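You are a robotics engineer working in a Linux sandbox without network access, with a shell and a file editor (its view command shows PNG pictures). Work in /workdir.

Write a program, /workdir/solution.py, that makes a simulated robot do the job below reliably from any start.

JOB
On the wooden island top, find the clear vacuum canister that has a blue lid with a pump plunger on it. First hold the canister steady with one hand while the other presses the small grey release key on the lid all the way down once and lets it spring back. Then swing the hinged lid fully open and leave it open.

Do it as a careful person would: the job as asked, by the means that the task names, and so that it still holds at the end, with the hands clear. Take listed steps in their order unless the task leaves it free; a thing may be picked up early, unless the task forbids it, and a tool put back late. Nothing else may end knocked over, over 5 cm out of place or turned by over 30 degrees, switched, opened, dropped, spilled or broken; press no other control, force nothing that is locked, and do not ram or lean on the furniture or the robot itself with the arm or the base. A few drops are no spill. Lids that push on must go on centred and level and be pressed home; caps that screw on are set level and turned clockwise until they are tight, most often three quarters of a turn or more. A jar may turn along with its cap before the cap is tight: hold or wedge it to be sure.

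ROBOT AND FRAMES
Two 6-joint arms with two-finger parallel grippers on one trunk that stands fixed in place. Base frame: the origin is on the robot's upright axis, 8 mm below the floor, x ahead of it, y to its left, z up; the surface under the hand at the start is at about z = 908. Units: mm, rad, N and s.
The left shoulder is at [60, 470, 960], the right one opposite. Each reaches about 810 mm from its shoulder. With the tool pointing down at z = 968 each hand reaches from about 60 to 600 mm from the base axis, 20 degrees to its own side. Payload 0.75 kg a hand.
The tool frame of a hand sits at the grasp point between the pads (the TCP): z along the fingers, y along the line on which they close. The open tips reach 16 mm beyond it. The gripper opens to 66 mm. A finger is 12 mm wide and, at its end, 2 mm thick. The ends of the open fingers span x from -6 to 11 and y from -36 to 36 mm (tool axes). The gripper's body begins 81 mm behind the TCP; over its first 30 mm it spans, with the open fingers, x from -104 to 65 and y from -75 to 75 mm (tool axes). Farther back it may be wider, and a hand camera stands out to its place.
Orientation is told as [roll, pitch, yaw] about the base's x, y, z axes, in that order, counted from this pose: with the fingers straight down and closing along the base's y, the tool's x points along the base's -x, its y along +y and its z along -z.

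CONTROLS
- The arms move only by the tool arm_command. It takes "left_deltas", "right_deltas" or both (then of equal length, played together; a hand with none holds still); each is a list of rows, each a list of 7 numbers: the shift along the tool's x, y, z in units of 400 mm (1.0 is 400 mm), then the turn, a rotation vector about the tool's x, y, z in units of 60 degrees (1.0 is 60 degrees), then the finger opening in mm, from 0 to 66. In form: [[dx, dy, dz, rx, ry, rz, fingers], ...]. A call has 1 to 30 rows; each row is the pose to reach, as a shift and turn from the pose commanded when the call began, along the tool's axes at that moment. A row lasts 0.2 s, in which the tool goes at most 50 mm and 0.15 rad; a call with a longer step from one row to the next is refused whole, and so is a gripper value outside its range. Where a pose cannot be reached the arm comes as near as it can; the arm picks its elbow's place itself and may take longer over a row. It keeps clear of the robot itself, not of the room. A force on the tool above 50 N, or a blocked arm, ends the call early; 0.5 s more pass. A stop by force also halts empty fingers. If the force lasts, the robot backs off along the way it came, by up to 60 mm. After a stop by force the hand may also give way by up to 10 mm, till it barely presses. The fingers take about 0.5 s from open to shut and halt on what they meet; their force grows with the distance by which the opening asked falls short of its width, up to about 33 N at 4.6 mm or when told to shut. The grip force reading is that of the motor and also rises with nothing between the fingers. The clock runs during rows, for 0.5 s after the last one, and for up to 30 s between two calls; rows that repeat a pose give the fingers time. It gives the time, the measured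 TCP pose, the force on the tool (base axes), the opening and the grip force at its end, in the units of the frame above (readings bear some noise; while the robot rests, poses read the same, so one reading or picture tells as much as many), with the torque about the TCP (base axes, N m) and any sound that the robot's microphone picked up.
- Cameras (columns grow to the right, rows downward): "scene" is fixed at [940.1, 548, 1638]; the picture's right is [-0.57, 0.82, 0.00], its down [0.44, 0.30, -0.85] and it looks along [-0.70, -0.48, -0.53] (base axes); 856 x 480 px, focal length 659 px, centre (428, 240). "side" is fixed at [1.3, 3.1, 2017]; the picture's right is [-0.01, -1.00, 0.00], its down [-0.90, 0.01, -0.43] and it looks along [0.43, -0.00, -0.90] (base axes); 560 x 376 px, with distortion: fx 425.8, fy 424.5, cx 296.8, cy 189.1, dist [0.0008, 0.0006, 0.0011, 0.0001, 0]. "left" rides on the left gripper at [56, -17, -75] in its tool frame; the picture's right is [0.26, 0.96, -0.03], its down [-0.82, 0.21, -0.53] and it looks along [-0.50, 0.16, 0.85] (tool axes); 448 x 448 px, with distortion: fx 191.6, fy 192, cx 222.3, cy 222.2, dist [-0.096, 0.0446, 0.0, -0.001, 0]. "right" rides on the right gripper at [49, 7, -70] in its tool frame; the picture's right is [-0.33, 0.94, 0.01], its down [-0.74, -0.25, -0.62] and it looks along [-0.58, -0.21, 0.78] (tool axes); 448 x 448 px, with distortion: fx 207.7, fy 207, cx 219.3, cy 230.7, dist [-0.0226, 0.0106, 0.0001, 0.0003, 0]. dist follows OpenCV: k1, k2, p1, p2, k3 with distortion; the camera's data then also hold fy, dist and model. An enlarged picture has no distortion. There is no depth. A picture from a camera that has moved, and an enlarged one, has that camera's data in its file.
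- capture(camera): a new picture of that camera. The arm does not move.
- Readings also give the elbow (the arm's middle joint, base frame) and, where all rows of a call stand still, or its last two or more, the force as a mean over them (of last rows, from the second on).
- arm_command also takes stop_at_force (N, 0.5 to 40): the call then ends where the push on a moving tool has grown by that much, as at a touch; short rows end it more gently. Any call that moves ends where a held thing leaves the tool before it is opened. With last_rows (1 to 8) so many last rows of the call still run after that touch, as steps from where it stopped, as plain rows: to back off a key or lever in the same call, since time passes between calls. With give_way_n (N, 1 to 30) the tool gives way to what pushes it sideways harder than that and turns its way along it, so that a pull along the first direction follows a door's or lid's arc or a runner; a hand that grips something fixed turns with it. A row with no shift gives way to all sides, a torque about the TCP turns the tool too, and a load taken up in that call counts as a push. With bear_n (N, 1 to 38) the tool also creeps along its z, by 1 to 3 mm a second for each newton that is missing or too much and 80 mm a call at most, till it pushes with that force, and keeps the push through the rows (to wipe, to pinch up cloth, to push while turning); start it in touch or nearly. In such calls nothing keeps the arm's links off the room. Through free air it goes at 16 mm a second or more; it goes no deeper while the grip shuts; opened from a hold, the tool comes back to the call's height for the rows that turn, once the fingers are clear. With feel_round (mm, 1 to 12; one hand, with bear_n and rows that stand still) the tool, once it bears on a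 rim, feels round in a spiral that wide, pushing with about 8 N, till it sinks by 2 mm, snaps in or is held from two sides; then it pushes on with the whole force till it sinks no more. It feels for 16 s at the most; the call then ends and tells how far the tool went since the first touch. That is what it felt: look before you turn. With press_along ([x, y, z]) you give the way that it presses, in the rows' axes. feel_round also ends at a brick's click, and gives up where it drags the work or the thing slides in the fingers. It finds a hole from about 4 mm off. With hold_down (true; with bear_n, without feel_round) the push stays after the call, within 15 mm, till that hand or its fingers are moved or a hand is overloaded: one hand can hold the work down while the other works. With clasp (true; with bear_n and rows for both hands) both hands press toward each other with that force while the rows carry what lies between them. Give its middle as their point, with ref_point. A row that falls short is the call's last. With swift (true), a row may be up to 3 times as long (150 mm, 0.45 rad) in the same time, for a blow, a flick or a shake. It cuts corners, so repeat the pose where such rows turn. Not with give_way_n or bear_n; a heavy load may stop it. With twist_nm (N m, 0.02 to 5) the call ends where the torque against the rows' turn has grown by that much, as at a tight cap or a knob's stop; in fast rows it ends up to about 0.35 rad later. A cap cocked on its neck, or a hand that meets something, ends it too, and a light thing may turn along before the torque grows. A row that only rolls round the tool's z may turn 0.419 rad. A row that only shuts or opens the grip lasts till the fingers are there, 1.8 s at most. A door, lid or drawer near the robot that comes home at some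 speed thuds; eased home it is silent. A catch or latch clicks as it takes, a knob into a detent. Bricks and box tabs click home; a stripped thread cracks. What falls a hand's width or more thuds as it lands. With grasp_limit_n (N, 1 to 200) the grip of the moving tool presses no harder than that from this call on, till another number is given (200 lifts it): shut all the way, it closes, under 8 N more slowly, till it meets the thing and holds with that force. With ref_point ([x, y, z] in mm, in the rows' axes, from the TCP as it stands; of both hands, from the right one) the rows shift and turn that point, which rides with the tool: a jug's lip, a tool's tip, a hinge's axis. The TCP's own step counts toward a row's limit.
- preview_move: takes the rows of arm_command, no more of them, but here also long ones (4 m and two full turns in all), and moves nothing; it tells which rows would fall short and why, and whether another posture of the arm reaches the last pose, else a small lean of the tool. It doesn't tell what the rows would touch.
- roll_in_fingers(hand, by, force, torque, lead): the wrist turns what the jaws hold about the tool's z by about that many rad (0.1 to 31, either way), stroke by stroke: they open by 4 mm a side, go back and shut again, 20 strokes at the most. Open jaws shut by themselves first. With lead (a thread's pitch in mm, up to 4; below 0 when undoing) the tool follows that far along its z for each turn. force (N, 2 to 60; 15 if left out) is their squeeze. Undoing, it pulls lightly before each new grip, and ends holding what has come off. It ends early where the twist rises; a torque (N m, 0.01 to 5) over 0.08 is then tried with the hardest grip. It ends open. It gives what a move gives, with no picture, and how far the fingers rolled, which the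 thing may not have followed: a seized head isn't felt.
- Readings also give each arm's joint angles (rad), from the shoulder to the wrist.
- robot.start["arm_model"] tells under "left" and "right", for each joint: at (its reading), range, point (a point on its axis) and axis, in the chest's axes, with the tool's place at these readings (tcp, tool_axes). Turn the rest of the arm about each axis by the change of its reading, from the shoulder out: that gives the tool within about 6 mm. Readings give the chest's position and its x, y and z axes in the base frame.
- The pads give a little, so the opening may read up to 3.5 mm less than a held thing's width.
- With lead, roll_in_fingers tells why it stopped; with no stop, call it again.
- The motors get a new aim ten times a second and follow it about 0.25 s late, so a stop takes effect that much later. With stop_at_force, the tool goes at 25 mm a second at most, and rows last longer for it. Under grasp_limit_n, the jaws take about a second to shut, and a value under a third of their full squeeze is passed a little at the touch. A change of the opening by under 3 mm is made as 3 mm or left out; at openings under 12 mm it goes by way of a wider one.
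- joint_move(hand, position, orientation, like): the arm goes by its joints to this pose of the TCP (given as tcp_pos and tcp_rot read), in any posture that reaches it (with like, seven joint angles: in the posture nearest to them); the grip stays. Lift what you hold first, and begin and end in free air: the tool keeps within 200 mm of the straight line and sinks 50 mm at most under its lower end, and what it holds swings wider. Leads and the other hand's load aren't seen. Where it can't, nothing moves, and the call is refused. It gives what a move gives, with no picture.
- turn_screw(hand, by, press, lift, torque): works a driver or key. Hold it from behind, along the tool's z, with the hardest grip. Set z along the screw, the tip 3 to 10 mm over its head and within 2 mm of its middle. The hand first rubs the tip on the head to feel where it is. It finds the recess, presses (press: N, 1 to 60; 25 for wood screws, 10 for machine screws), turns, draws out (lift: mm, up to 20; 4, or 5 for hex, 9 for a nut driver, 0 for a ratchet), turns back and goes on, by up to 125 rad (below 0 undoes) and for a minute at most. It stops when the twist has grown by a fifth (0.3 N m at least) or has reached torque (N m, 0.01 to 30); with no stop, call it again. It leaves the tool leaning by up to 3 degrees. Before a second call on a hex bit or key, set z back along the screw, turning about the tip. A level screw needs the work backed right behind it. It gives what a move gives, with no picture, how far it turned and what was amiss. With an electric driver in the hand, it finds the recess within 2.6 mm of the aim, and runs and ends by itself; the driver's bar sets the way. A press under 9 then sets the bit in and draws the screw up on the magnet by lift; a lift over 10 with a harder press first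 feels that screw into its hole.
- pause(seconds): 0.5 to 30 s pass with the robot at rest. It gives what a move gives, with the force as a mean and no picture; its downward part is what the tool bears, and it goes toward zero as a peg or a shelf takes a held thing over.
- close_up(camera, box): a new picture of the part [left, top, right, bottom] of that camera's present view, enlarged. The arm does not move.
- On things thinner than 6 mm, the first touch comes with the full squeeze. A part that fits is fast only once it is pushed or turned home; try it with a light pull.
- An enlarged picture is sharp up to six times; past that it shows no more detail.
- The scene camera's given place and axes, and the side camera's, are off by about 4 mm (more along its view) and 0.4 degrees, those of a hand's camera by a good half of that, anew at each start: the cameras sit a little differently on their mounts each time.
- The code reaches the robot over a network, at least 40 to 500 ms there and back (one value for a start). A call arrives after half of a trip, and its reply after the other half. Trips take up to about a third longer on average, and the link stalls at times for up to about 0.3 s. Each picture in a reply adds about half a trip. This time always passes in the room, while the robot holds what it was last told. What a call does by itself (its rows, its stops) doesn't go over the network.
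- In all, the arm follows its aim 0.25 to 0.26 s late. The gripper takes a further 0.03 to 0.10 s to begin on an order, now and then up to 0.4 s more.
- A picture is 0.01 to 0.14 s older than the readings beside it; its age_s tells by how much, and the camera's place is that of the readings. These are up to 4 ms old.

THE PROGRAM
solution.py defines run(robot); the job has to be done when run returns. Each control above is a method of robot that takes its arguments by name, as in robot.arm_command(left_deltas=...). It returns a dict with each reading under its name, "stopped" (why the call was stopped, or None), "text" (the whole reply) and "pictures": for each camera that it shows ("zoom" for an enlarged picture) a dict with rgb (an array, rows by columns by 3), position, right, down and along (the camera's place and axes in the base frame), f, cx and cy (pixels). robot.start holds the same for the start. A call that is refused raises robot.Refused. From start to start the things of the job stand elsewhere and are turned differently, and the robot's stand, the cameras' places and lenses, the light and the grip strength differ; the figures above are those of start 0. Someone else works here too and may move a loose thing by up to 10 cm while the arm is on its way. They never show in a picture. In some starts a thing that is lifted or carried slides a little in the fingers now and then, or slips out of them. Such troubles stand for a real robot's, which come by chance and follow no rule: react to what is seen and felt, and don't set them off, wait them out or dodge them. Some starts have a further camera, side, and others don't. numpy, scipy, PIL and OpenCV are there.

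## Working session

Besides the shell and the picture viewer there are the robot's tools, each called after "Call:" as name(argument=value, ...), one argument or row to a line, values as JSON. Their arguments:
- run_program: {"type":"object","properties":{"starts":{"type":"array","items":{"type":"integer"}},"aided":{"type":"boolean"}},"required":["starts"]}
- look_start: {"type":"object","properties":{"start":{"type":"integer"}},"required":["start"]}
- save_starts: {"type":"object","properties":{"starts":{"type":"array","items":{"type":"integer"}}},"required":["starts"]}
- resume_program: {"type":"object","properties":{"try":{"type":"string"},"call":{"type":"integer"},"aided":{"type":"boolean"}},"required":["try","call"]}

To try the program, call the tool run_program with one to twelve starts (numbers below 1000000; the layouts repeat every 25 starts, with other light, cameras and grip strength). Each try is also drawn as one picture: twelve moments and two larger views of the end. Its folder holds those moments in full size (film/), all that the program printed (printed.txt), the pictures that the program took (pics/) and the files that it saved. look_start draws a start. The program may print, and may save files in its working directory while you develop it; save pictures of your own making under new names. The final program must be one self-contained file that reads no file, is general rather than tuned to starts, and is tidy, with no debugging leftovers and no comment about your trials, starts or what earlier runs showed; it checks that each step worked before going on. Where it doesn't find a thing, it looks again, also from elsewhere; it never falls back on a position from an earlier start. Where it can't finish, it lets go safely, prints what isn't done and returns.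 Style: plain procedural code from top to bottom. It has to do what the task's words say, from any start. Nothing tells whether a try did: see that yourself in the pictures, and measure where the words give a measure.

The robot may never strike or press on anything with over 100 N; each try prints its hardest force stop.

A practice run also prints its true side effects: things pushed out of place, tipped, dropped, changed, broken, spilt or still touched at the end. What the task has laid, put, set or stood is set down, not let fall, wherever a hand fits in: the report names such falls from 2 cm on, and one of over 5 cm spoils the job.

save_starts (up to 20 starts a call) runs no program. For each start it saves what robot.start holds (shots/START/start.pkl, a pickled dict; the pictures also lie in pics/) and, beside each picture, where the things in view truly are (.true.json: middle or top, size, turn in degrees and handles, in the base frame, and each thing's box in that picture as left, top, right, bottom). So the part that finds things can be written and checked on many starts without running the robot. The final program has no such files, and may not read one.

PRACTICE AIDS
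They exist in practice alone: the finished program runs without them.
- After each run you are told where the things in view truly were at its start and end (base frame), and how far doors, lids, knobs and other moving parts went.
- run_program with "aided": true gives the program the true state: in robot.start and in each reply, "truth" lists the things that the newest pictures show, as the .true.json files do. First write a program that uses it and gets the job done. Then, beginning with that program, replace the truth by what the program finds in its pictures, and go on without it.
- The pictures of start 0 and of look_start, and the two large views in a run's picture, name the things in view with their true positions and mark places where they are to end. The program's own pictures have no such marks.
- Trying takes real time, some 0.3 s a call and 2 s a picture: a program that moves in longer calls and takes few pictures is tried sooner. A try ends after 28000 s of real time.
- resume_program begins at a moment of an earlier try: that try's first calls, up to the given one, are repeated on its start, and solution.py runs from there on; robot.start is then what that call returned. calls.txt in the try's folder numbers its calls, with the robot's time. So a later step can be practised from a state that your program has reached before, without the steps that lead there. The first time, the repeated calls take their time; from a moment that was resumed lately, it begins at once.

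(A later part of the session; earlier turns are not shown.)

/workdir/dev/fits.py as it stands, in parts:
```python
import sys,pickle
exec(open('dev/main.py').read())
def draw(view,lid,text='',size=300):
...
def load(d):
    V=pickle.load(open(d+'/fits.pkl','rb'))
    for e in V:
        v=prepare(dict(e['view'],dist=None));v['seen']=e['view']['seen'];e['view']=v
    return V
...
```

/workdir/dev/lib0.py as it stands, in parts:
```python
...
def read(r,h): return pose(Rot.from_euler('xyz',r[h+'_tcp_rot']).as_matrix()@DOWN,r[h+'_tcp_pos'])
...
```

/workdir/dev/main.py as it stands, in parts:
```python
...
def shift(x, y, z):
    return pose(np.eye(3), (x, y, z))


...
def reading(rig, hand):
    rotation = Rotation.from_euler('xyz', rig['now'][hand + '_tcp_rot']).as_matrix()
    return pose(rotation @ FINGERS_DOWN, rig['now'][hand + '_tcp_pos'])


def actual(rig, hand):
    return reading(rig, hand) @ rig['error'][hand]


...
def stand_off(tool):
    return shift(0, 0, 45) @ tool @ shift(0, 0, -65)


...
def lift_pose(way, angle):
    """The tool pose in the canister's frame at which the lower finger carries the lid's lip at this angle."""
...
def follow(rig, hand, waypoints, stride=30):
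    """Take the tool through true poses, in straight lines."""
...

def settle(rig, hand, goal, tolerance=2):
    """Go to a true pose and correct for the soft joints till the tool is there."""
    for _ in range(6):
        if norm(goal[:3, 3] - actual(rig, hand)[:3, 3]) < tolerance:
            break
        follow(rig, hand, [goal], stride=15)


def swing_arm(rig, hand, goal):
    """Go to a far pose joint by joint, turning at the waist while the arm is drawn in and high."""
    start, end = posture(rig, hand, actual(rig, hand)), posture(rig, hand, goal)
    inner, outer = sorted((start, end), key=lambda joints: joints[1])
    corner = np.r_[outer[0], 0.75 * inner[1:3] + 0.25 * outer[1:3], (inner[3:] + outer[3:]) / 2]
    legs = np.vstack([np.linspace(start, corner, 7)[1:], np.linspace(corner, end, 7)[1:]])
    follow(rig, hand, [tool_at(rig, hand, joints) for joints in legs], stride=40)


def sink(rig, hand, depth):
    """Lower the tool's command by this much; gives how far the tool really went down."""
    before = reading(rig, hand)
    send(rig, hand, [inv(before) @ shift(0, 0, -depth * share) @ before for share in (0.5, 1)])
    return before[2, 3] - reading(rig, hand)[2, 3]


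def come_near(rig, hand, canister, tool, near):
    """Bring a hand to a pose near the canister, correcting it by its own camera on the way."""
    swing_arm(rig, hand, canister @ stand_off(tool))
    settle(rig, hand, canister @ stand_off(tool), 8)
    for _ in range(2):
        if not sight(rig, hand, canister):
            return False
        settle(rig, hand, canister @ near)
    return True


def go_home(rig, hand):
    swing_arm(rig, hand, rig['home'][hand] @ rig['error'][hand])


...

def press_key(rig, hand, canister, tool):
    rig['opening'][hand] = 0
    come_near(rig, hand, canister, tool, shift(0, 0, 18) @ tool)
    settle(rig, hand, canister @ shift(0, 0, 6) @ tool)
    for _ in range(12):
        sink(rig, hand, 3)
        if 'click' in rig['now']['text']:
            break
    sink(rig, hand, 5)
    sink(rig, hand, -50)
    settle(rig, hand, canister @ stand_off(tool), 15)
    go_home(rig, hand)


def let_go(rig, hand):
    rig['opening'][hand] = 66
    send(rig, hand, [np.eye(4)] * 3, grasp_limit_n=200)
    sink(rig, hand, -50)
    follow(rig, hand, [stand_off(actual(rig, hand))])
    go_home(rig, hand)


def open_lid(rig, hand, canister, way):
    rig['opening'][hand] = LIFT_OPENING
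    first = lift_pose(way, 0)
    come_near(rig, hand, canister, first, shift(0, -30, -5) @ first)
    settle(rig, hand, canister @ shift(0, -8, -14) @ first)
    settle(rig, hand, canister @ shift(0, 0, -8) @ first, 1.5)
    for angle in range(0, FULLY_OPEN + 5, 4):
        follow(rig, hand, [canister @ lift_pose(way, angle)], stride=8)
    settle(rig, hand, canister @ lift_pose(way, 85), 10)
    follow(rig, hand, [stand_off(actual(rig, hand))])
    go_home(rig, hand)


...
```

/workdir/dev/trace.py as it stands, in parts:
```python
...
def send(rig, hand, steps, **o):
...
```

```bash
cd /workdir && cut -c1-220 runs/008_start8/trace.txt | sed -n 1,60p; cat shots/0/pics/000_side.true.json | head -c 2500; python3 - <<'E'
import pickle
s=pickle.load(open('/workdir/shots/0/start.pkl','rb'))
print(s.keys()); print(s['arm_model'])
E
```

```text
## spot (array([469.9, -47.9, 903.7]), 170.5) [0.82, 0.94]
## plan_hold_and_press [1.78, 'right', (array([16.5, 63.5, 83.5]), -0.0), 'left', (array([ 51.6, -41.6, 115.5]), -45.0)] [0.82, 0.94]
6.1 r follow<swing_<come_n 12 [ 21.9 122.2 141.8] [ 22.4  81.7 180.7] F [-12  -6  -4] op 56.1 0.2 key -0.0 lid -0.0 [474.0, -54.0, 933.0] 171.0 0 
  sight right True 0.92 E [-0.5  4.  13.9] [-1.9  0.   2.2]
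8.8 r follow<settle<come_n 7 [16.4 69.3 70.5] [ 16.2  30.2 110.7] F [2 0 6] op 56.1 0.0 key -0.0 lid -0.0 [474.0, -54.0, 933.0] 171.0 0 
9.8 r follow<settle<come_n 1 [19.4 70.8 64.4] [ 19.2  31.4 104.3] F [ 0 -1  5] op 56.1 0.0 key -0.0 lid -0.0 [474.0, -54.0, 933.0] 171.0 0 
  sight right True 0.75 E [ 0.1  3.  14.1] [-2.2 -0.4  2.5]
11.4 r sink<take_h 2 [18.4 72.1 60.2] [ 18.   32.8 100.1] F [ 2 -1  6] op 56.1 0.1 key -0.0 lid -0.0 [474.0, -54.0, 933.0] 171.0 0 
12.7 r sink<take_h 2 [19.  71.3 55.7] [18.6 31.9 95.6] F [ 2 -2  6] op 56.1 0.0 key -0.0 lid -0.0 [474.0, -54.0, 933.0] 171.0 0 
13.9 r sink<take_h 2 [19.7 71.3 51.7] [19.3 31.8 91.5] F [-1 -2  5] op 56.1 0.0 key -0.0 lid -0.0 [474.0, -54.0, 933.0] 171.0 0 
15.1 r sink<take_h 2 [18.5 69.9 51.2] [18.3 30.6 91.4] F [ 2 -1  8] op 56.3 0.7 key -0.0 lid -0.0 [474.0, -54.0, 933.0] 171.0 0 
16.3 r sink<take_h 2 [18.2 69.2 50.5] [17.9 30.  91.3] F [ 1 -1 11] op 56.5 1.1 key -0.0 lid -0.0 [474.0, -54.0, 933.0] 171.0 0 
17.5 r sink<take_h 2 [17.7 68.2 49.9] [17.4 29.1 91.3] F [ 2 -1 12] op 56.9 3.0 key -0.0 lid -0.0 [474.0, -54.0, 933.0] 171.0 0 
20.3 r take_h 8 [17.7 66.4 51.9] [17.2 29.7 91.2] F [ 0 -2 14] op 53.8 7.0 key -0.0 lid -0.0 [474.0, -54.0, 933.0] 171.0 0 
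24.7 l follow<swing_<come_n 18 [ 76.3 -65.2 192. ] F [-10  15  -9] op 0.0 16.9 key -0.0 lid -0.0 [474.0, -54.0, 933.0] 171.0 0 
  sight left True 0.89 E [-3.   9.7  7.3] [2.1 2.7 0.5]
27.3 l follow<settle<come_n 7 [ 41.5 -34.5 125.9] F [-1  0  4] op 0.0 16.9 key -0.0 lid -0.0 [474.0, -54.0, 933.0] 171.0 0 
28.3 l follow<settle<come_n 1 [ 46.9 -34.8 110.7] F [ 7 -7  5] op 0.0 17.5 key -0.0 lid -0.0 [474.0, -54.0, 933.0] 171.0 0 
29.3 l follow<settle<come_n 1 [ 47.1 -36.6 109.1] F [ 6 -8  0] op 0.0 17.4 key -0.0 lid -0.0 [474.0, -54.0, 933.0] 171.0 0 
30.8 l follow<settle<come_n 1 [ 47.4 -37.1 108.7] F [ 5 -6 -5] op 0.0 16.5 key -0.0 lid -0.0 [474.0, -54.0, 933.0] 171.0 0 
31.8 l follow<settle<come_n 1 [ 47.7 -37.4 119.1] F [ 10 -14   1] op 0.0 17.2 key -0.0 lid -0.0 [474.0, -54.0, 933.0] 171.0 0 
  sight left True 0.92 E [ 1.8 14.3  6.1] [ 2.5  2.6 -0.1]
33.8 l follow<settle<come_n 1 [ 46.2 -39.8 120.5] F [ 5 -6 -2] op 0.0 16.7 key -0.0 lid -0.0 [474.0, -54.0, 933.0] 171.0 0 
34.8 l follow<settle<come_n 1 [ 47.6 -37.6 120.8] F [-2  4 -7] op 0.0 16.9 key -0.0 lid -0.0 [474.0, -54.0, 933.0] 171.0 0 
36.3 l follow<settle<come_n 1 [ 47.6 -37.5 121. ] F [ 2 -2 -2] op 0.0 17.2 key -0.0 lid -0.0 [474.0, -54.0, 933.0] 171.0 0 
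37.3 l follow<settle<come_n 1 [ 47.  -37.3 122.8] F [-6 10 -7] op 0.0 17.2 key -0.0 lid -0.0 [474.0, -54.0, 933.0] 171.0 0 
38.3 l follow<settle<come_n 1 [ 47.3 -37.  123.7] F [-10  14  -7] op 0.0 17.2 key -0.0 lid -0.0 [474.0, -54.0, 933.0] 171.0 0 
39.8 l follow<settle<come_n 1 [ 47.2 -36.8 123.7] F [-6 10 -2] op 0.0 17.2 key -0.0 lid -0.0 [474.0, -54.0, 933.0] 171.0 0 
41.0 l follow<settle<press_ 2 [ 46.6 -36.5 110.4] F [ 2 -3  6] op 0.0 17.0 key -0.0 lid -0.0 [474.0, -54.0, 933.0] 171.0 0 
42.0 l follow<settle<press_ 1 [ 46.8 -36.3 106. ] F [-4  6  0] op 0.0 16.6 key -0.0 lid -0.0 [474.0, -54.0, 933.0] 171.0 0 
43.2 l sink<press_ 2 [ 47.2 -36.7 104.4] F [ 2 -3  7] op 0.0 17.2 key -0.0 lid -0.0 [474.0, -54.0, 933.0] 171.0 0 
44.4 l sink<press_ 2 [ 47.1 -36.9 101.4] F [ 1 -3  7] op 0.0 17.2 key -0.0 lid -0.0 [474.0, -54.0, 933.0] 171.0 0 
45.6 l sink<press_ 2 [ 46.5 -35.8 100.9] F [ 7 -8 12] op 0.0 17.3 key 0.2 lid -0.0 [474.0, -54.0, 933.0] 171.0 0 
46.9 l sink<press_ 2 [ 45.9 -34.9 100.1] F [  8 -10  14] op 0.0 17.6 key 0.8 lid -0.0 [474.0, -54.0, 933.0] 171.0 0 
48.0 l sink<press_ 2 [ 45.6 -34.7  99.8] F [ 7 -9 16] op 0.0 16.9 key 0.9 lid -0.0 [474.0, -54.0, 933.0] 171.0 0 
49.2 l sink<press_ 2 [ 45.5 -34.5  99.6] F [ 6 -9 17] op 0.0 16.9 key 1.1 lid -0.0 [474.0, -54.0, 933.0] 171.0 0 
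50.5 l sink<press_ 2 [ 45.4 -34.5  99.4] F [  8 -11  18] op 0.0 17.2 key 1.2 lid -0.0 [474.0, -54.0, 933.0] 171.0 0 
51.7 l sink<press_ 2 [ 45.5 -34.5  99.2] F [ 7 -9 18] op 0.0 17.3 key 1.4 lid -0.0 [474.0, -54.0, 933.0] 171.0 0 
53.0 l sink<press_ 2 [ 45.6 -34.5  98.9] F [ 5 -8 19] op 0.0 16.7 key 1.6 lid -0.0 [474.0, -54.0, 933.0] 171.0 0 
54.1 l sink<press_ 2 [ 45.8 -34.4  98.7] F [ 6 -6 22] op 0.0 17.1 key 1.7 lid -0.0 [474.0, -54.0, 933.0] 171.0 0 
55.3 l sink<press_ 2 [ 45.5 -34.1  98.7] F [ 3 -4 21] op 0.0 17.3 key 1.7 lid -0.0 [474.0, -54.0, 933.0] 171.0 0 {'heard': 'click'}
56.6 l sink<press_ 2 [ 45.3 -33.7  98.3] F [ 6 -7 25] op 0.0 17.2 key 2.4 lid -0.0 [474.0, -54.0, 933.0] 171.0 0 
58.4 l sink<press_ 2 [ 46.2 -35.6 113.8] F [-10  13  -4] op 0.0 17.5 key -0.0 lid -0.0 [474.0, -54.0, 933.0] 171.0 0 
60.7 l follow<settle<press_ 7 [ 71.5 -59.3 176.2] F [ 0 -1 -8] op 0.0 17.1 key -0.0 lid -0.0 [474.0, -53.0, 933.0] 171.0 0 
61.9 l follow<settle<press_ 2 [ 73.4 -63.8 200.9] F [ 6 -9 -1] op 0.0 17.1 key -0.0 lid -0.0 [474.0, -53.0, 933.0] 171.0 0 
66.5 l follow<swing_<go_hom 18 [ 264.2 -497.3  246.8] F [8 0 2] op 0.0 16.9 key -0.0 lid -0.0 [474.0, -53.0, 933.0] 171.0 0 
68.1 r let_go 3 [16.3 71.6 43.3] [15.5 26.3 91.2] F [ 2 -1  8] op 65.9 0.1 key -0.0 lid -0.0 [474.0, -53.0, 933.0] 170.0 0 
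69.3 r sink<let_go 2 [19.2 74.8 61.6] [ 17.   27.1 107.1] F [ 2  1 -9] op 65.9 0.1 key -0.0 lid -0.0 [474.0, -53.0, 933.0] 170.0 0 
70.9 r follow<let_go 4 [ 21.4 117.6 155.8] [ 19.7  70.1 201.6] F [ 2  2 -7] op 65.9 0.2 key -0.0 lid -0.0 [474.0, -53.0, 933.0] 170.0 0 
74.1 r follow<swing_<go_hom 12 [ 99.4 467.3 245. ] [107.5 402.  249.5] F [ 3  1 -7] op 65.9 0.0 key -0.0 lid -0.0 [474.0, -53.0, 933.0] 170.0 0 
## spot (array([469.8, -47. , 904.5]), 170.4) [0.83, 0.95]
## plan_lift [1.67, 'left', (45, 15, -15, 0, 15, 0)] [0.83, 0.95]
82.2 l follow<swing_<come_n 24 [  65.9 -130.   138.3] [  66.6 -113.5  195.6] F [-12   7  -1] op 59.6 0.1 key -0.0 lid -0.0 [474.0, -53.0, 933.0] 170.0 0 
  sight left True 0.86 E [ 6.4 10.9 19.3] [4.3 0.8 0.9]
84.9 l follow<settle<come_n 7 [ 40.5 -96.2  77.6] [ 40.8 -81.3 135.3] F [-2  2  2] op 59.6 0.1 key -0.0 lid -0.0 [474.0, -53.0, 933.0] 170.0 0 
85.9 l follow<settle<come_n 1 [ 43.2 -97.3  72.1] [ 43.1 -81.8 129.7] F [ 3 -3  3] op 59.6 0.0 key -0.0 lid -0.0 [474.0, -53.0, 933.0] 170.0 0 
  sight left True 0.73 E [10.3 11.8 23.4] [3.9 0.6 0.6]
87.3 l follow<settle<come_n 1 [ 45.3 -98.6  72.8] [ 45.4 -83.1 130.4] F [ 1 -1  4] op 59.6 0.1 key -0.0 lid -0.0 [474.0, -53.0, 933.0] 170.0 0 
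88.5 l follow<settle<open_l 2 [ 49.5 -78.   57.9] [ 49.  -62.6 115.4] F [-10   9   3] op 59.6 0.1 key -0.0 lid -0.0 [474.0, -53.0, 933.0] 170.0 0 
89.5 l follow<settle<open_l 1 [ 44.7 -75.9  63.1] [ 44.8 -60.4 120.7] F [-10   9   3] op 59.6 0.0 key -0.0 lid -0.0 [474.0, -53.0, 933.0] 170.0 0 
{"time_s": 0.0, "things": [{"name": "vacuum canister", "centre": [474.0, 55.0, 948.0], "size": [150.0, 130.0, 80.0], "yaw": -157.0, "tilt": 0, "foot_top_z": [908.0, 988.0], "box": [260, 212, 305, 236]}, {"name": "vacuum release key", "centre": [412.0, 73.0, 1003.0], "handles": [[412.0, 73.0, 1005.0]], "moves": "slides", "axis": [0.0, 0.0, -1.0], "now": -0.0, "shut_open": [0.0, 3.0], "box": [262, 210, 271, 220]}, {"name": "vacuum canister lid", "centre": [471.0, 61.0, 996.0], "handles": [[444.0, 124.0, 994.0]], "moves": "turns", "axis": [0.92, 0.39, 0.0], "pivot": [500.0, -6.0, 994.0], "now": -0.0, "shut_open": [0.0, 100.0], "box": [236, 163, 309, 231]}, {"name": "kitchen scale tare button", "centre": [543.0, -463.0, 927.0], "handles": [[543.0, -463.0, 928.0]], "moves": "slides", "axis": [0.0, 0.0, -1.0], "now": -0.0, "shut_open": [0.0, 2.0], "box": [452, 177, 458, 183]}, {"name": "green shaker lid", "centre": [596.0, -209.0, 1099.0], "size": [88.0, 88.0, 52.0], "yaw": -92.0, "tilt": 0, "foot_top_z": [1073.0, 1125.0], "box": [357, 121, 392, 153]}, {"name": "kitchen scale", "centre": [631.0, -410.0, 917.0], "size": [170.0, 220.0, 18.0], "yaw": -92.0, "tilt": 0, "foot_top_z": [908.0, 926.0], "box": [401, 123, 466, 188]}, {"name": "orange half", "centre": [568.0, -694.0, 926.0], "size": [70.0, 70.0, 36.0], "yaw": -92.0, "tilt": 0, "foot_top_z": [908.0, 944.0]}, {"name": "island right drawer", "centre": [455.0, -420.0, 765.0], "handles": [[274.0, -415.0, 793.0]], "moves": "slides", "axis":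 [-1.0, 0.03, 0.0], "now": 0.0, "shut_open": [0.0, 300.0], "box": [338, 277, 527, 286]}, {"name": "green shaker bottle", "centre": [596.0, -209.0, 990.0], "size": [84.0, 80.0, 165.0], "yaw": -92.0, "tilt": 0, "foot_top_z": [908.0, 1073.0], "box": [354, 139, 387, 177]}, {"name": "juice glass", "centre": [676.0, -577.0, 951.0], "size": [68.0, 68.0, 85.0], "yaw": -92.0, "tilt": 0, "foot_top_z": [908.0, 993.0], "box": [474, 118, 507, 151]}]}dict_keys(['stopped', 'text', 'clock', 'left_tcp_pos', 'left_tcp_rot', 'left_ft_force', 'left_wrist_torque', 'left_opening', 'left_gripper_force', 'left_joint angles', 'left_elbow', 'right_tcp_pos', 'right_tcp_rot', 'right_ft_force', 'right_wrist_torque', 'right_opening', 'right_gripper_force', 'right_joint angles', 'right_elbow', 'chest position', 'chest axes', 'pictures', 'arm_model'])
{'left': {'at': [-0.00332, -0.33667, 0.0, 1.58808, 0.00209, 1.8977, -0.00489], 'range': [[-3.05433, 3.05433], [-1.81514, 1.22173], [0.0, 0.0], [0.03491, 3.10669], [-3.05433, 3.05433], [-1.8326, 2.19911], [-3.05433, 3.05433]], 'point': [[60.0, 470.0, -48.0], [60.0, 470.0, 0.0], [60.0, 470.0, 0.0], [17.1, 469.9, 302.8], [207.0, 470.5, 365.6], [301.9, 470.8, 397.0], [301.1, 470.6, 292.3]], 'axis': [[0.0, 0.0, -1.0], [-0.0034, 1.0, 0.0], [0.0, 0.0, 0.0], [-0.0034, 1.0, 0.0], [-0.9494, -0.0032, -0.314], [-0.0027, 1.0, -0.002], [0.0075, 0.002, 1.0]], 'slides': [False, False, False, False, False, False, False], 'tcp': [300.5, 470.4, 197.3], 'tool_axes': [[-1.0, 0.0015, 0.0067], [0.0015, 1.0, -0.002], [-0.0067, -0.002, -1.0]]}, 'right': {'at': [-0.00105, -0.33772, 0.0, 1.58738, -0.00157, 1.89874, -0.00017], 'range': [[-3.05433, 3.05433], [-1.81514, 1.22173], [0.0, 0.0], [0.03491, 3.10669], [-3.05433, 3.05433], [-1.8326, 2.19911], [-3.05433, 3.05433]], 'point': [[60.0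, -470.0, -48.1], [60.0, -470.0, 0.0], [60.0, -470.0, 0.0], [16.8, -470.0, 302.8], [206.6, -470.2, 365.9], [301.5, -470.3, 397.5], [300.7, -470.4, 292.7]], 'axis': [[0.0, 0.0, 1.0], [0.0011, 1.0, 0.0], [0.0, 0.0, 0.0], [0.0011, 1.0, 0.0], [0.9489, -0.0011, 0.3156], [0.0016, 1.0, -0.0016], [-0.0069, -0.0015, -1.0]], 'slides': [False, False, False, False, False, False, False], 'tcp': [300.2, -470.6, 197.7], 'tool_axes': [[-1.0, 0.0022, 0.0061], [0.0022, 1.0, -0.0016], [-0.0061, -0.0015, -1.0]]}}
```

```bash
cd /workdir && python3 - <<'E'
s=open('dev/main.py').read()
a=s.index('def settle('); b=s.index('def swing_arm(')
s=s[:a]+'''def move_by(rig, hand, travel):
    """Shift the tool's command along the base axes; gives how far the tool really went."""
    before = reading(rig, hand)
    count = min(int(norm(travel) / 4) + 1, 10)
    send(rig, hand, [inv(before) @ shift(*np.multiply(travel, row / count)) @ before for row in range(1, count + 1)])
    return reading(rig, hand)[:3, 3] - before[:3, 3]


def miss(rig, hand, goal):
    return goal[:3, 3] - actual(rig, hand)[:3, 3]


def settle(rig, hand, goal, sideways=2, upward=4):
    """Go to a true pose and correct for the soft joints till the tool is there; says whether it got there."""
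    follow(rig, hand, [goal], stride=15)
    for _ in range(10):
        off = miss(rig, hand, goal)
        if norm(off[:2]) < sideways and abs(off[2]) < upward:
            break
        move_by(rig, hand, off)
    return norm(miss(rig, hand, goal)) < sideways + upward + 4


'''+s[b:]
a=s.index('def sink('); b=s.index('def come_near(')
s=s[:a]+'''def sink(rig, hand, depth):
    """Lower the tool's command by this much; gives how far the tool really went down."""
    return -move_by(rig, hand, (0, 0, -depth))[2]


'''+s[b:]
s=s.replace("settle(rig, hand, canister @ stand_off(tool), 8)","settle(rig, hand, canister @ stand_off(tool), 8, 12)")
a=s.index('def press_key('); b=s.index('def let_go(')
s=s[:a]+'''def press_key(rig, hand, canister, tool):
    rig['opening'][hand] = 0
    come_near(rig, hand, canister, tool, shift(0, 0, 18) @ tool)
    goal = canister @ tool
    pressed = 0
    for _ in range(40):
        off = miss(rig, hand, goal)
        touching = off[2] > -3
        lag = 3 + move_by(rig, hand, (0, 0, -3) if touching else (*off[:2], -3))[2]
        pressed += lag * touching
        if 'click' in rig['now']['text']:
            break
    for _ in range(int((pressed + 12) / 4)):
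        sink(rig, hand, 4)
        if norm(rig['now'][hand + '_ft_force']) > 44:
            break
    sink(rig, hand, -2 * pressed - 50)
    follow(rig, hand, [canister @ stand_off(tool)])
    go_home(rig, hand)


'''+s[b:]
s=s.replace("settle(rig, hand, canister @ lift_pose(way, 85), 10)","settle(rig, hand, canister @ lift_pose(way, 85), 10, 10)")
open('dev/main.py','w').write(s)
E
cat dev/main.py dev/trace.py > solution.py
```

```text
(no output)
```

Call:
run_program(
  starts=[8],
  aided=true,
)

```text
start 8: the program ran to its end; ended at 145 s after 108 calls; force stops 0; side effects: vacuum box lid was not taken as far as it goes; picture: runs/009_start8/film.png
truly, at the start (base frame, mm): vacuum canister middle [474.0, -54.0, 933.0], turned 171.0 degrees; vacuum release key middle [431.0, -6.0, 988.0], slid to -0.0 (shut 0.0, open 3.0); vacuum canister lid middle [475.0, -48.0, 981.0], turned to -0.0 degrees (shut 0.0, open 100.0); green shaker lid middle [694.0, -409.0, 1084.0], turned -87.0 degrees; green shaker bottle middle [694.0, -409.0, 975.0], turned -87.0 degrees
truly, at the end (base frame, mm): vacuum canister middle [470.0, -58.0, 933.0], turned 170.0 degrees; vacuum release key middle [428.0, -10.0, 988.0], slid to -0.0 (shut 0.0, open 3.0); vacuum canister lid middle [471.0, -52.0, 981.0], turned to -0.0 degrees (shut 0.0, open 100.0); green shaker lid middle [694.0, -409.0, 1084.0], turned -87.0 degrees; green shaker bottle middle [694.0, -409.0, 975.0], turned -87.0 degrees
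truly, parts that move: vacuum release key slides from 0 (shut) to 3 (open) mm: -0 at the start, -0 to 3 on the way, -0 at the end; vacuum canister lid turns from 0 (shut) to 100 (open) degrees: -0 at the start, -0 to 0.1 on the way, -0 at the end; vacuum pump plunger slides from 0 (shut) to 40 (open) mm: -0 at the start, -0 to -0 on the way, -0 at the end; island left drawer slides from 0 (shut) to 300 (open) mm: 0 at the start, 0 to 0 on the way, 0 at the end
-0.3879015151850569
```

```bash
cd /workdir && cut -c1-200 runs/009_start8/trace.txt | sed -n '20,200p' | awk 'NR%2==0 || /click|##|sight/' | sed 's/follow<//; s/move_b<//' | head -60
```

```text
  sight left True 0.89 E [-2.8  9.4  7.3] [2.  2.7 0.6]
32.5 l settle<come_n 7 [ 43.3 -36.8 126.2] F [ 2 -1  6] op 0.0 17.4 key -0.0 lid -0.0 [474.0, -54.0, 933.0] 171.0 0 
  sight left True 0.89 E [ 1.3 14.5  6.5] [2.1 2.1 0.1]
36.9 l settle<come_n 1 [ 47.5 -37.3 118.1] F [-12  18  -6] op 0.0 17.1 key -0.0 lid -0.0 [474.0, -54.0, 933.0] 171.0 0 
38.9 l press_ 1 [ 47. -36. 117.] F [0 2 4] op 0.0 17.1 key -0.0 lid -0.0 [474.0, -54.0, 933.0] 171.0 0 
40.9 l press_ 1 [ 47.1 -36.1 109. ] F [ 2 -4  6] op 0.0 16.8 key -0.0 lid -0.0 [474.0, -54.0, 933.0] 171.0 0 
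42.9 l press_ 1 [ 46.9 -37.4 101.4] F [ 5 -9  9] op 0.0 17.4 key -0.0 lid -0.0 [474.0, -54.0, 933.0] 171.0 0 
44.9 l press_ 1 [ 45.6 -36.1 101. ] F [  6 -10  13] op 0.0 17.2 key 0.4 lid -0.0 [474.0, -54.0, 933.0] 171.0 0 
46.9 l press_ 1 [ 45.2 -35.5 100.4] F [  9 -11  15] op 0.0 16.8 key 0.8 lid -0.0 [474.0, -54.0, 933.0] 171.0 0 
48.9 l press_ 1 [ 45.4 -35.4  99.9] F [  8 -11  17] op 0.0 17.3 key 1.1 lid -0.0 [474.0, -54.0, 933.0] 171.0 0 
50.9 l press_ 1 [ 45.5 -35.4  99.4] F [ 6 -9 19] op 0.0 17.2 key 1.5 lid -0.0 [474.0, -54.0, 933.0] 171.0 0 
52.9 l press_ 1 [ 45.6 -35.2  99.4] F [ 4 -5 20] op 0.0 16.5 key 1.6 lid -0.0 [474.0, -54.0, 933.0] 171.0 0 
53.9 l press_ 1 [ 45.3 -34.9  98.8] F [ 5 -7 24] op 0.0 16.6 key 2.1 lid -0.0 [474.0, -54.0, 933.0] 171.0 0 {'heard': 'click'}
55.1 l sink<press_ 2 [ 44.5 -34.4  98.3] F [ 6 -7 25] op 0.0 17.5 key 2.4 lid -0.0 [474.0, -54.0, 933.0] 171.0 0 
57.5 l sink<press_ 2 [ 44.5 -33.7  97.7] F [ 5 -8 29] op 0.0 17.6 key 3.0 lid -0.0 [474.0, -54.0, 933.0] 171.0 0 
59.9 l sink<press_ 2 [ 44.2 -33.3  97.4] F [ 5 -9 32] op 0.0 17.0 key 3.0 lid -0.0 [474.0, -54.0, 933.0] 171.0 0 
62.4 l sink<press_ 2 [ 43.5 -32.5  97.2] F [ 7 -9 37] op 0.0 17.4 key 3.0 lid -0.0 [474.0, -54.0, 933.0] 171.0 0 
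64.8 l sink<press_ 2 [ 43.  -31.9  97.6] F [ 7 -8 41] op 0.0 17.1 key 3.0 lid -0.0 [474.0, -54.0, 933.0] 171.0 0 
68.8 l sink<press_ 10 [ 40.5 -32.1 137. ] F [-13  17  -8] op 0.0 17.3 key -0.0 lid -0.0 [474.0, -54.0, 933.0] 171.0 0 
75.1 l swing_<go_hom 18 [ 263.7 -496.   250.6] F [11  0  8] op 0.0 16.9 key -0.0 lid -0.0 [474.0, -54.0, 933.0] 171.0 0 
79.5 r sink<let_go 10 [19.6 73.6 59.5] [ 18.2  25.9 104.7] F [ 2  2 -9] op 65.7 0.1 key -0.0 lid -0.0 [474.0, -53.0, 933.0] 171.0 0 
84.3 r swing_<go_hom 12 [ 98.6 464.7 245.4] [107.  399.7 249.2] F [ 3  0 -7] op 65.7 0.1 key -0.0 lid -0.0 [474.0, -53.0, 933.0] 171.0 0 
## spot (array([469.8, -47.1, 904.7]), 170.4) [0.82, 0.96]
## plan_lift [1.67, 'left', (45, 15, -15, 0, 15, 0)] [0.82, 0.96]
93.3 l settle<come_n 1 [  60.5 -129.5  137.8] [  60.5 -113.8  195.9] F [-12   6  -2] op 60.1 0.0 key -0.0 lid -0.0 [474.0, -53.0, 933.0] 171.0 0 
  sight left True 0.87 E [ 6.  10.6 20.6] [4.  0.6 0.8]
96.0 l settle<come_n 7 [ 40.1 -96.3  78. ] [ 40.4 -81.2 136.2] F [1 0 4] op 60.1 0.1 key -0.0 lid -0.0 [474.0, -53.0, 933.0] 171.0 0 
  sight left True 0.72 E [10.8 12.2 24. ] [3.9 0.4 0.6]
100.0 l settle<open_l 2 [ 49.3 -77.8  61. ] [ 49.  -61.9 119. ] F [-10   9   3] op 60.1 0.1 key -0.0 lid -0.0 [474.0, -53.0, 933.0] 171.0 0 
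102.2 l settle<open_l 1 [ 45.6 -67.8  66.8] [ 45.2 -52.3 124.8] F [-11  10   1] op 60.1 0.0 key -0.0 lid -0.0 [474.0, -53.0, 933.0] 171.0 0 
104.8 l open_l 3 [ 45.3 -67.7  76. ] [ 43.9 -51.9 134. ] F [ 1 -1 -9] op 60.1 0.0 key -0.0 lid -0.0 [474.0, -53.0, 933.0] 171.0 0 
107.8 l open_l 4 [ 45.2 -66.4 107.5] [ 45.2 -52.3 166.7] F [  2  -3 -14] op 60.9 2.2 key -0.0 lid 0.1 [472.0, -48.0, 946.0] 168.0 12 
110.2 l open_l 2 [ 43.7 -63.2 130.3] [ 44.  -51.1 189.4] F [  1   0 -11] op 60.3 1.1 key -0.0 lid 0.0 [470.0, -56.0, 952.0] 167.0 19 
112.2 l open_l 1 [ 45.6 -54.5 152.8] [ 46.5 -43.7 211.9] F [-5  6 -5] op 60.1 0.1 key -0.0 lid -0.0 [470.0, -58.0, 933.0] 170.0 0 
114.2 l open_l 1 [ 46.1 -44.5 165.6] [ 46.3 -35.  224.9] F [-12  11  -2] op 60.1 0.1 key -0.0 lid -0.0 [470.0, -58.0, 933.0] 170.0 0 
116.4 l open_l 2 [ 45.8 -29.4 171.7] [ 46.1 -20.6 231.2] F [-11  12  -1] op 60.1 0.1 key -0.0 lid -0.0 [470.0, -58.0, 933.0] 170.0 0 
118.6 l open_l 2 [ 44.1 -15.  181.3] [ 43.9  -7.6 241. ] F [-12  12  -2] op 60.1 0.0 key -0.0 lid -0.0 [470.0, -58.0, 933.0] 170.0 0 
121.0 l open_l 2 [ 46.4  -0.  190.4] [ 46.5   6.2 250.2] F [-12  14  -2] op 60.1 0.0 key -0.0 lid -0.0 [470.0, -58.0, 933.0] 170.0 0 
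123.4 l open_l 2 [ 43.8  16.6 195.1] [ 43.6  21.5 255. ] F [-12  14  -1] op 60.1 0.0 key -0.0 lid -0.0 [470.0, -58.0, 933.0] 170.0 0 
125.6 l open_l 2 [ 44.5  30.8 201. ] [ 44.8  34.6 261. ] F [-12  14  -3] op 60.1 0.1 key -0.0 lid -0.0 [470.0, -58.0, 933.0] 170.0 0 
128.0 l open_l 2 [ 45.6  48.1 204.9] [ 45.6  50.7 264.9] F [-11  15  -1] op 60.1 0.1 key -0.0 lid -0.0 [470.0, -58.0, 933.0] 170.0 0 
130.2 l open_l 1 [ 45.2  64.5 204.7] [ 45.2  65.5 264.8] F [-11  16  -2] op 60.1 0.1 key -0.0 lid -0.0 [470.0, -58.0, 933.0] 170.0 0 
132.6 l open_l 2 [ 45.1  82.3 205.1] [ 45.1  82.5 265.2] F [-12  16  -1] op 60.1 0.1 key -0.0 lid -0.0 [470.0, -58.0, 933.0] 170.0 0 
135.0 l settle<open_l 3 [ 39.9  56.9 183.4] [ 38.2  60.  243.4] F [ 14 -18  -2] op 60.1 0.1 key -0.0 lid -0.0 [470.0, -58.0, 933.0] 170.0 0 
138.4 l open_l 3 [ 63.2 -11.8 255. ] [ 62.1  -9.1 315. ] F [ 12 -14   0] op 60.1 0.0 key -0.0 lid -0.0 [470.0, -58.0, 933.0] 170.0 0 
## measure_lid [(array([466.3, -52.2, 905. ]), 170.2), -0.39] [0.95, 0.99]
```

```bash
cd /workdir && ls runs/005_start2; cut -c1-210 runs/005_start2/printed.txt | head -90; ls runs/009_start8
```

```text
calls.txt
film
film.png
log.pkl
pics
printed.txt
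solution.py
sight far left 0.85 tip [ 34.5 -72.3 188. ]
 servo left [ 19.7 -29.3 -65.8] -> [-2.9  2.1 -6. ]
 servo left [-2.9  2.1 -6. ] -> [-1.3  0.8  8.1]
sight near left 0.77 tip [ 47.9 -38.8 117.7]
 servo left [-2.2 -1.3 -8.1] -> [ 0.9 -0.1 -7.1]
 servo left [ 0.9 -0.1 -7.1] -> [ 1.1 -0.6 -0.8]
sight near2 left 0.82 tip [ 50.6 -41.2 110.4]
dn0 tip [ 50.7 -40.5 106.5] err [-0.2  1.   0.5] F [3.28, -3.2, 6.92] key -0.0 lid -0.0 [516.0, 55.0, 938.0] -121.0 0
dn1 tip [ 51.1 -39.8 102.8] err [0.2 0.4 0.8] F [3.47, -3.16, 7.26] key -0.0 lid -0.0 [516.0, 55.0, 938.0] -121.0 0
dn2 tip [ 51.1 -39.9  99.5] err [0.1 0.4 1.5] F [3.2, -3.05, 8.32] key 0.9 lid -0.0 [516.0, 55.0, 938.0] -121.0 0
dn3 tip [ 51.6 -38.8  97.5] err [ 0.7 -0.5  3.4] F [4.4, -4.31, 10.4] key 2.8 lid -0.0 [517.0, 54.0, 938.0] -121.0 0 click
dn4 tip [ 52.1 -37.2  97.6] err [ 1.7 -1.7  7.4] F [8.79, -10.3, 16.04] key 2.8 lid -0.0 [518.0, 53.0, 938.0] -121.0 0
dn5 tip [ 52.3 -36.6  97.7] err [ 2.  -2.1 11.4] F [4.92, -5.49, 13.9] key 2.7 lid -0.0 [518.0, 53.0, 938.0] -121.0 0
dn6 tip [ 52.1 -36.1  97.8] err [ 2.5 -2.2 15.4] F [6.48, -7.45, 17.91] key 2.7 lid -0.0 [518.0, 53.0, 938.0] -120.0 0
dn7 tip [ 52.3 -35.6  97.9] err [ 2.8 -2.5 19.4] F [8.07, -9.36, 21.45] key 2.7 lid -0.0 [519.0, 52.0, 938.0] -120.0 0
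dn8 tip [ 52.3 -35.2  98.2] err [ 3.  -2.7 23.6] F [7.96, -9.03, 22.95] key 2.6 lid -0.0 [519.0, 52.0, 938.0] -120.0 0
sight pressed left 0.87 tip [ 52.2 -38.6  96.7]
up0 tip [ 50.9 -42.6  96.3] err [0.6 0.1 7.5] F [-9.55, 11.69, 1.0] key 2.6 lid -0.0 [517.0, 54.0, 938.0] -121.0 0
up1 tip [ 50.  -44.3  99.3] err [-0.1  1.3 -5.3] F [-14.06, 16.51, -6.81] key -0.0 lid -0.0 [517.0, 54.0, 938.0] -121.0 0
up2 tip [ 49.8 -43.7 116.3] err [ 0.5  1.2 -4.3] F [-14.28, 16.88, -7.71] key -0.0 lid -0.0 [517.0, 54.0, 938.0] -121.0 0
up3 tip [ 49.8 -43.6 132.2] err [ 0.5  1.1 -4.4] F [-15.22, 17.27, -8.78] key -0.0 lid -0.0 [517.0, 54.0, 938.0] -121.0 0
up4 tip [ 49.6 -44.1 148.9] err [ 0.2  1.5 -3.7] F [-15.31, 17.99, -9.84] key -0.0 lid -0.0 [517.0, 54.0, 938.0] -121.0 0
sight lip left 0.95 tip [ -12.  -114.7  166.6]
 servo left [   5.1  -16.4 -107.4] -> [  0.8  -7.1 -33.6]
 servo left [  0.8  -7.1 -33.6] -> [  0.9  -6.2 -31.7]
sight lip2 left 0.89 tip [  -4.7 -103.2   93.1]
 servo left [ 26.7 -21.4 -35.5] -> [ 26.5 -20.4 -30.5]
 servo left [ 26.5 -20.4 -30.5] -> [ 4.3 -2.1  4.9]
 servo left [ 4.3 -2.1  4.9] -> [-1.3  0.7 -0.3]
under tip [ -0.2 -68.   57.7] err [-29.   32.2  79.3] F [-9.6, 11.4, -0.8] key -0.0 lid -0.0 [517.0, 54.0, 938.0] -121.0 0
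 servo left [-0.  -0.2  5.3] -> [-0.7 -1.1  5.8]
a-7 tip [ -1.4 -67.9  56.9] err [-28.2  33.2  73.5] F [-6.2, 8.1, -3.9] key -0.0 lid -0.0 [517.0, 54.0, 938.0] -121.0 0
 servo left [-1.4 -0.7 15.2] -> [-0.7  0.9 13.1]
a-3 tip [  0.1 -67.9  58.7] err [-27.6  32.3  60.5] F [-0.2, 3.1, -9.9] key -0.0 lid -0.0 [517.0, 54.0, 938.0] -121.0 0
 servo left [-0.8  1.  20.2] -> [1.  2.  4.6]
a0 tip [  1.9 -69.1  74.1] err [-28.5  30.3  56. ] F [-2.0, 0.8, -12.9] key -0.0 lid 0.1 [517.0, 53.0, 938.0] -121.0 0
 servo left [ 2.6  1.  16. ] -> [ 0.4  1.4 -2. ]
a5 tip [  1.4 -66.8  92.5] err [-28.9  29.   57.9] F [-2.1, -1.0, -11.3] key -0.0 lid 6.9 [519.0, 52.0, 938.0] -121.0 0
 servo left [ 2.9 -0.   9. ] -> [-1.2  1.3 -0.1]
a10 tip [  0.4 -62.5 101.8] err [-27.8  27.7  57.9] F [-1.6, 1.0, -10.7] key -0.0 lid 10.2 [522.0, 51.0, 938.0] -122.0 0
 servo left [10.5 -5.7 18.7] -> [-0.4 -0.6 -3.9]
a20 tip [ -0.9 -50.1 125. ] err [-27.4  28.3  61.5] F [-5.7, 4.0, -7.9] key -0.0 lid 19.2 [529.0, 48.0, 938.0] -122.0 0
 servo left [13.4 -9.  10.9] -> [  3.   -0.8 -12.5]
a30 tip [  0.8 -36.5 149.1] err [-30.4  29.1  73.7] F [-12.9, 10.7, -2.1] key -0.0 lid 28.8 [533.0, 44.0, 938.0] -122.0 0
 servo left [ 19.9 -11.    8.8] -> [-2.3  1.5  0.2]
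a45 tip [ 1.000e-01 -1.070e+01  1.585e+02] err [-28.2  27.6  73.1] F [-9.8, 7.2, -0.3] key -0.0 lid 32.8 [551.0, 34.0, 938.0] -122.0 0
 servo left [ 18.5 -11.   15.1] -> [0.5 0.8 0.5]
a60 tip [  0.9  11.1 173.8] err [-28.8  26.8  72.2] F [-12.6, 12.0, -2.8] key -0.0 lid 42.0 [554.0, 32.0, 938.0] -122.0 0
 servo left [ 23.  -12.8  10.7] -> [0.4 1.2 1.9]
a75 tip [  1.3  38.  183.4] err [-29.2  25.6  70. ] F [-15.9, 9.6, -2.6] key -0.0 lid 53.6 [554.0, 32.0, 938.0] -122.0 0
 servo left [ 24.6 -13.4   4.9] -> [-0.8  1.1 -0.7]
a90 tip [  0.5  67.5 189.8] err [-28.4  24.4  70.4] F [-16.8, 9.7, -2.0] key -0.0 lid 67.4 [554.0, 32.0, 938.0] -122.0 0
 servo left [15.4 -8.7 -2.9] -> [-0.4  0.9 -1.4]
a100 tip [  0.6  86.2 188.7] err [-28.   23.4  71.6] F [-18.0, 8.2, 0.6] key -0.0 lid 76.1 [555.0, 31.0, 938.0] -122.0 0
 servo left [ 7.6 -3.9 -3.5] -> [ 0.2 -0.   0.2]
a105 tip [1.000e-01 9.460e+01 1.851e+02] err [-28.2  23.4  71.3] F [-18.1, 7.7, 1.4] key -0.0 lid 80.2 [555.0, 31.0, 938.0] -121.0 0
end tip [1.00e-01 9.48e+01 1.85e+02] err [ 46.  -41.8  54.6] F [5.8, -1.3, 3.0] key -0.0 lid 80.2 [555.0, 31.0, 938.0] -121.0 0
calls.txt
film
film.png
fits.pkl
pics
printed.txt
solution.py
trace.txt
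```

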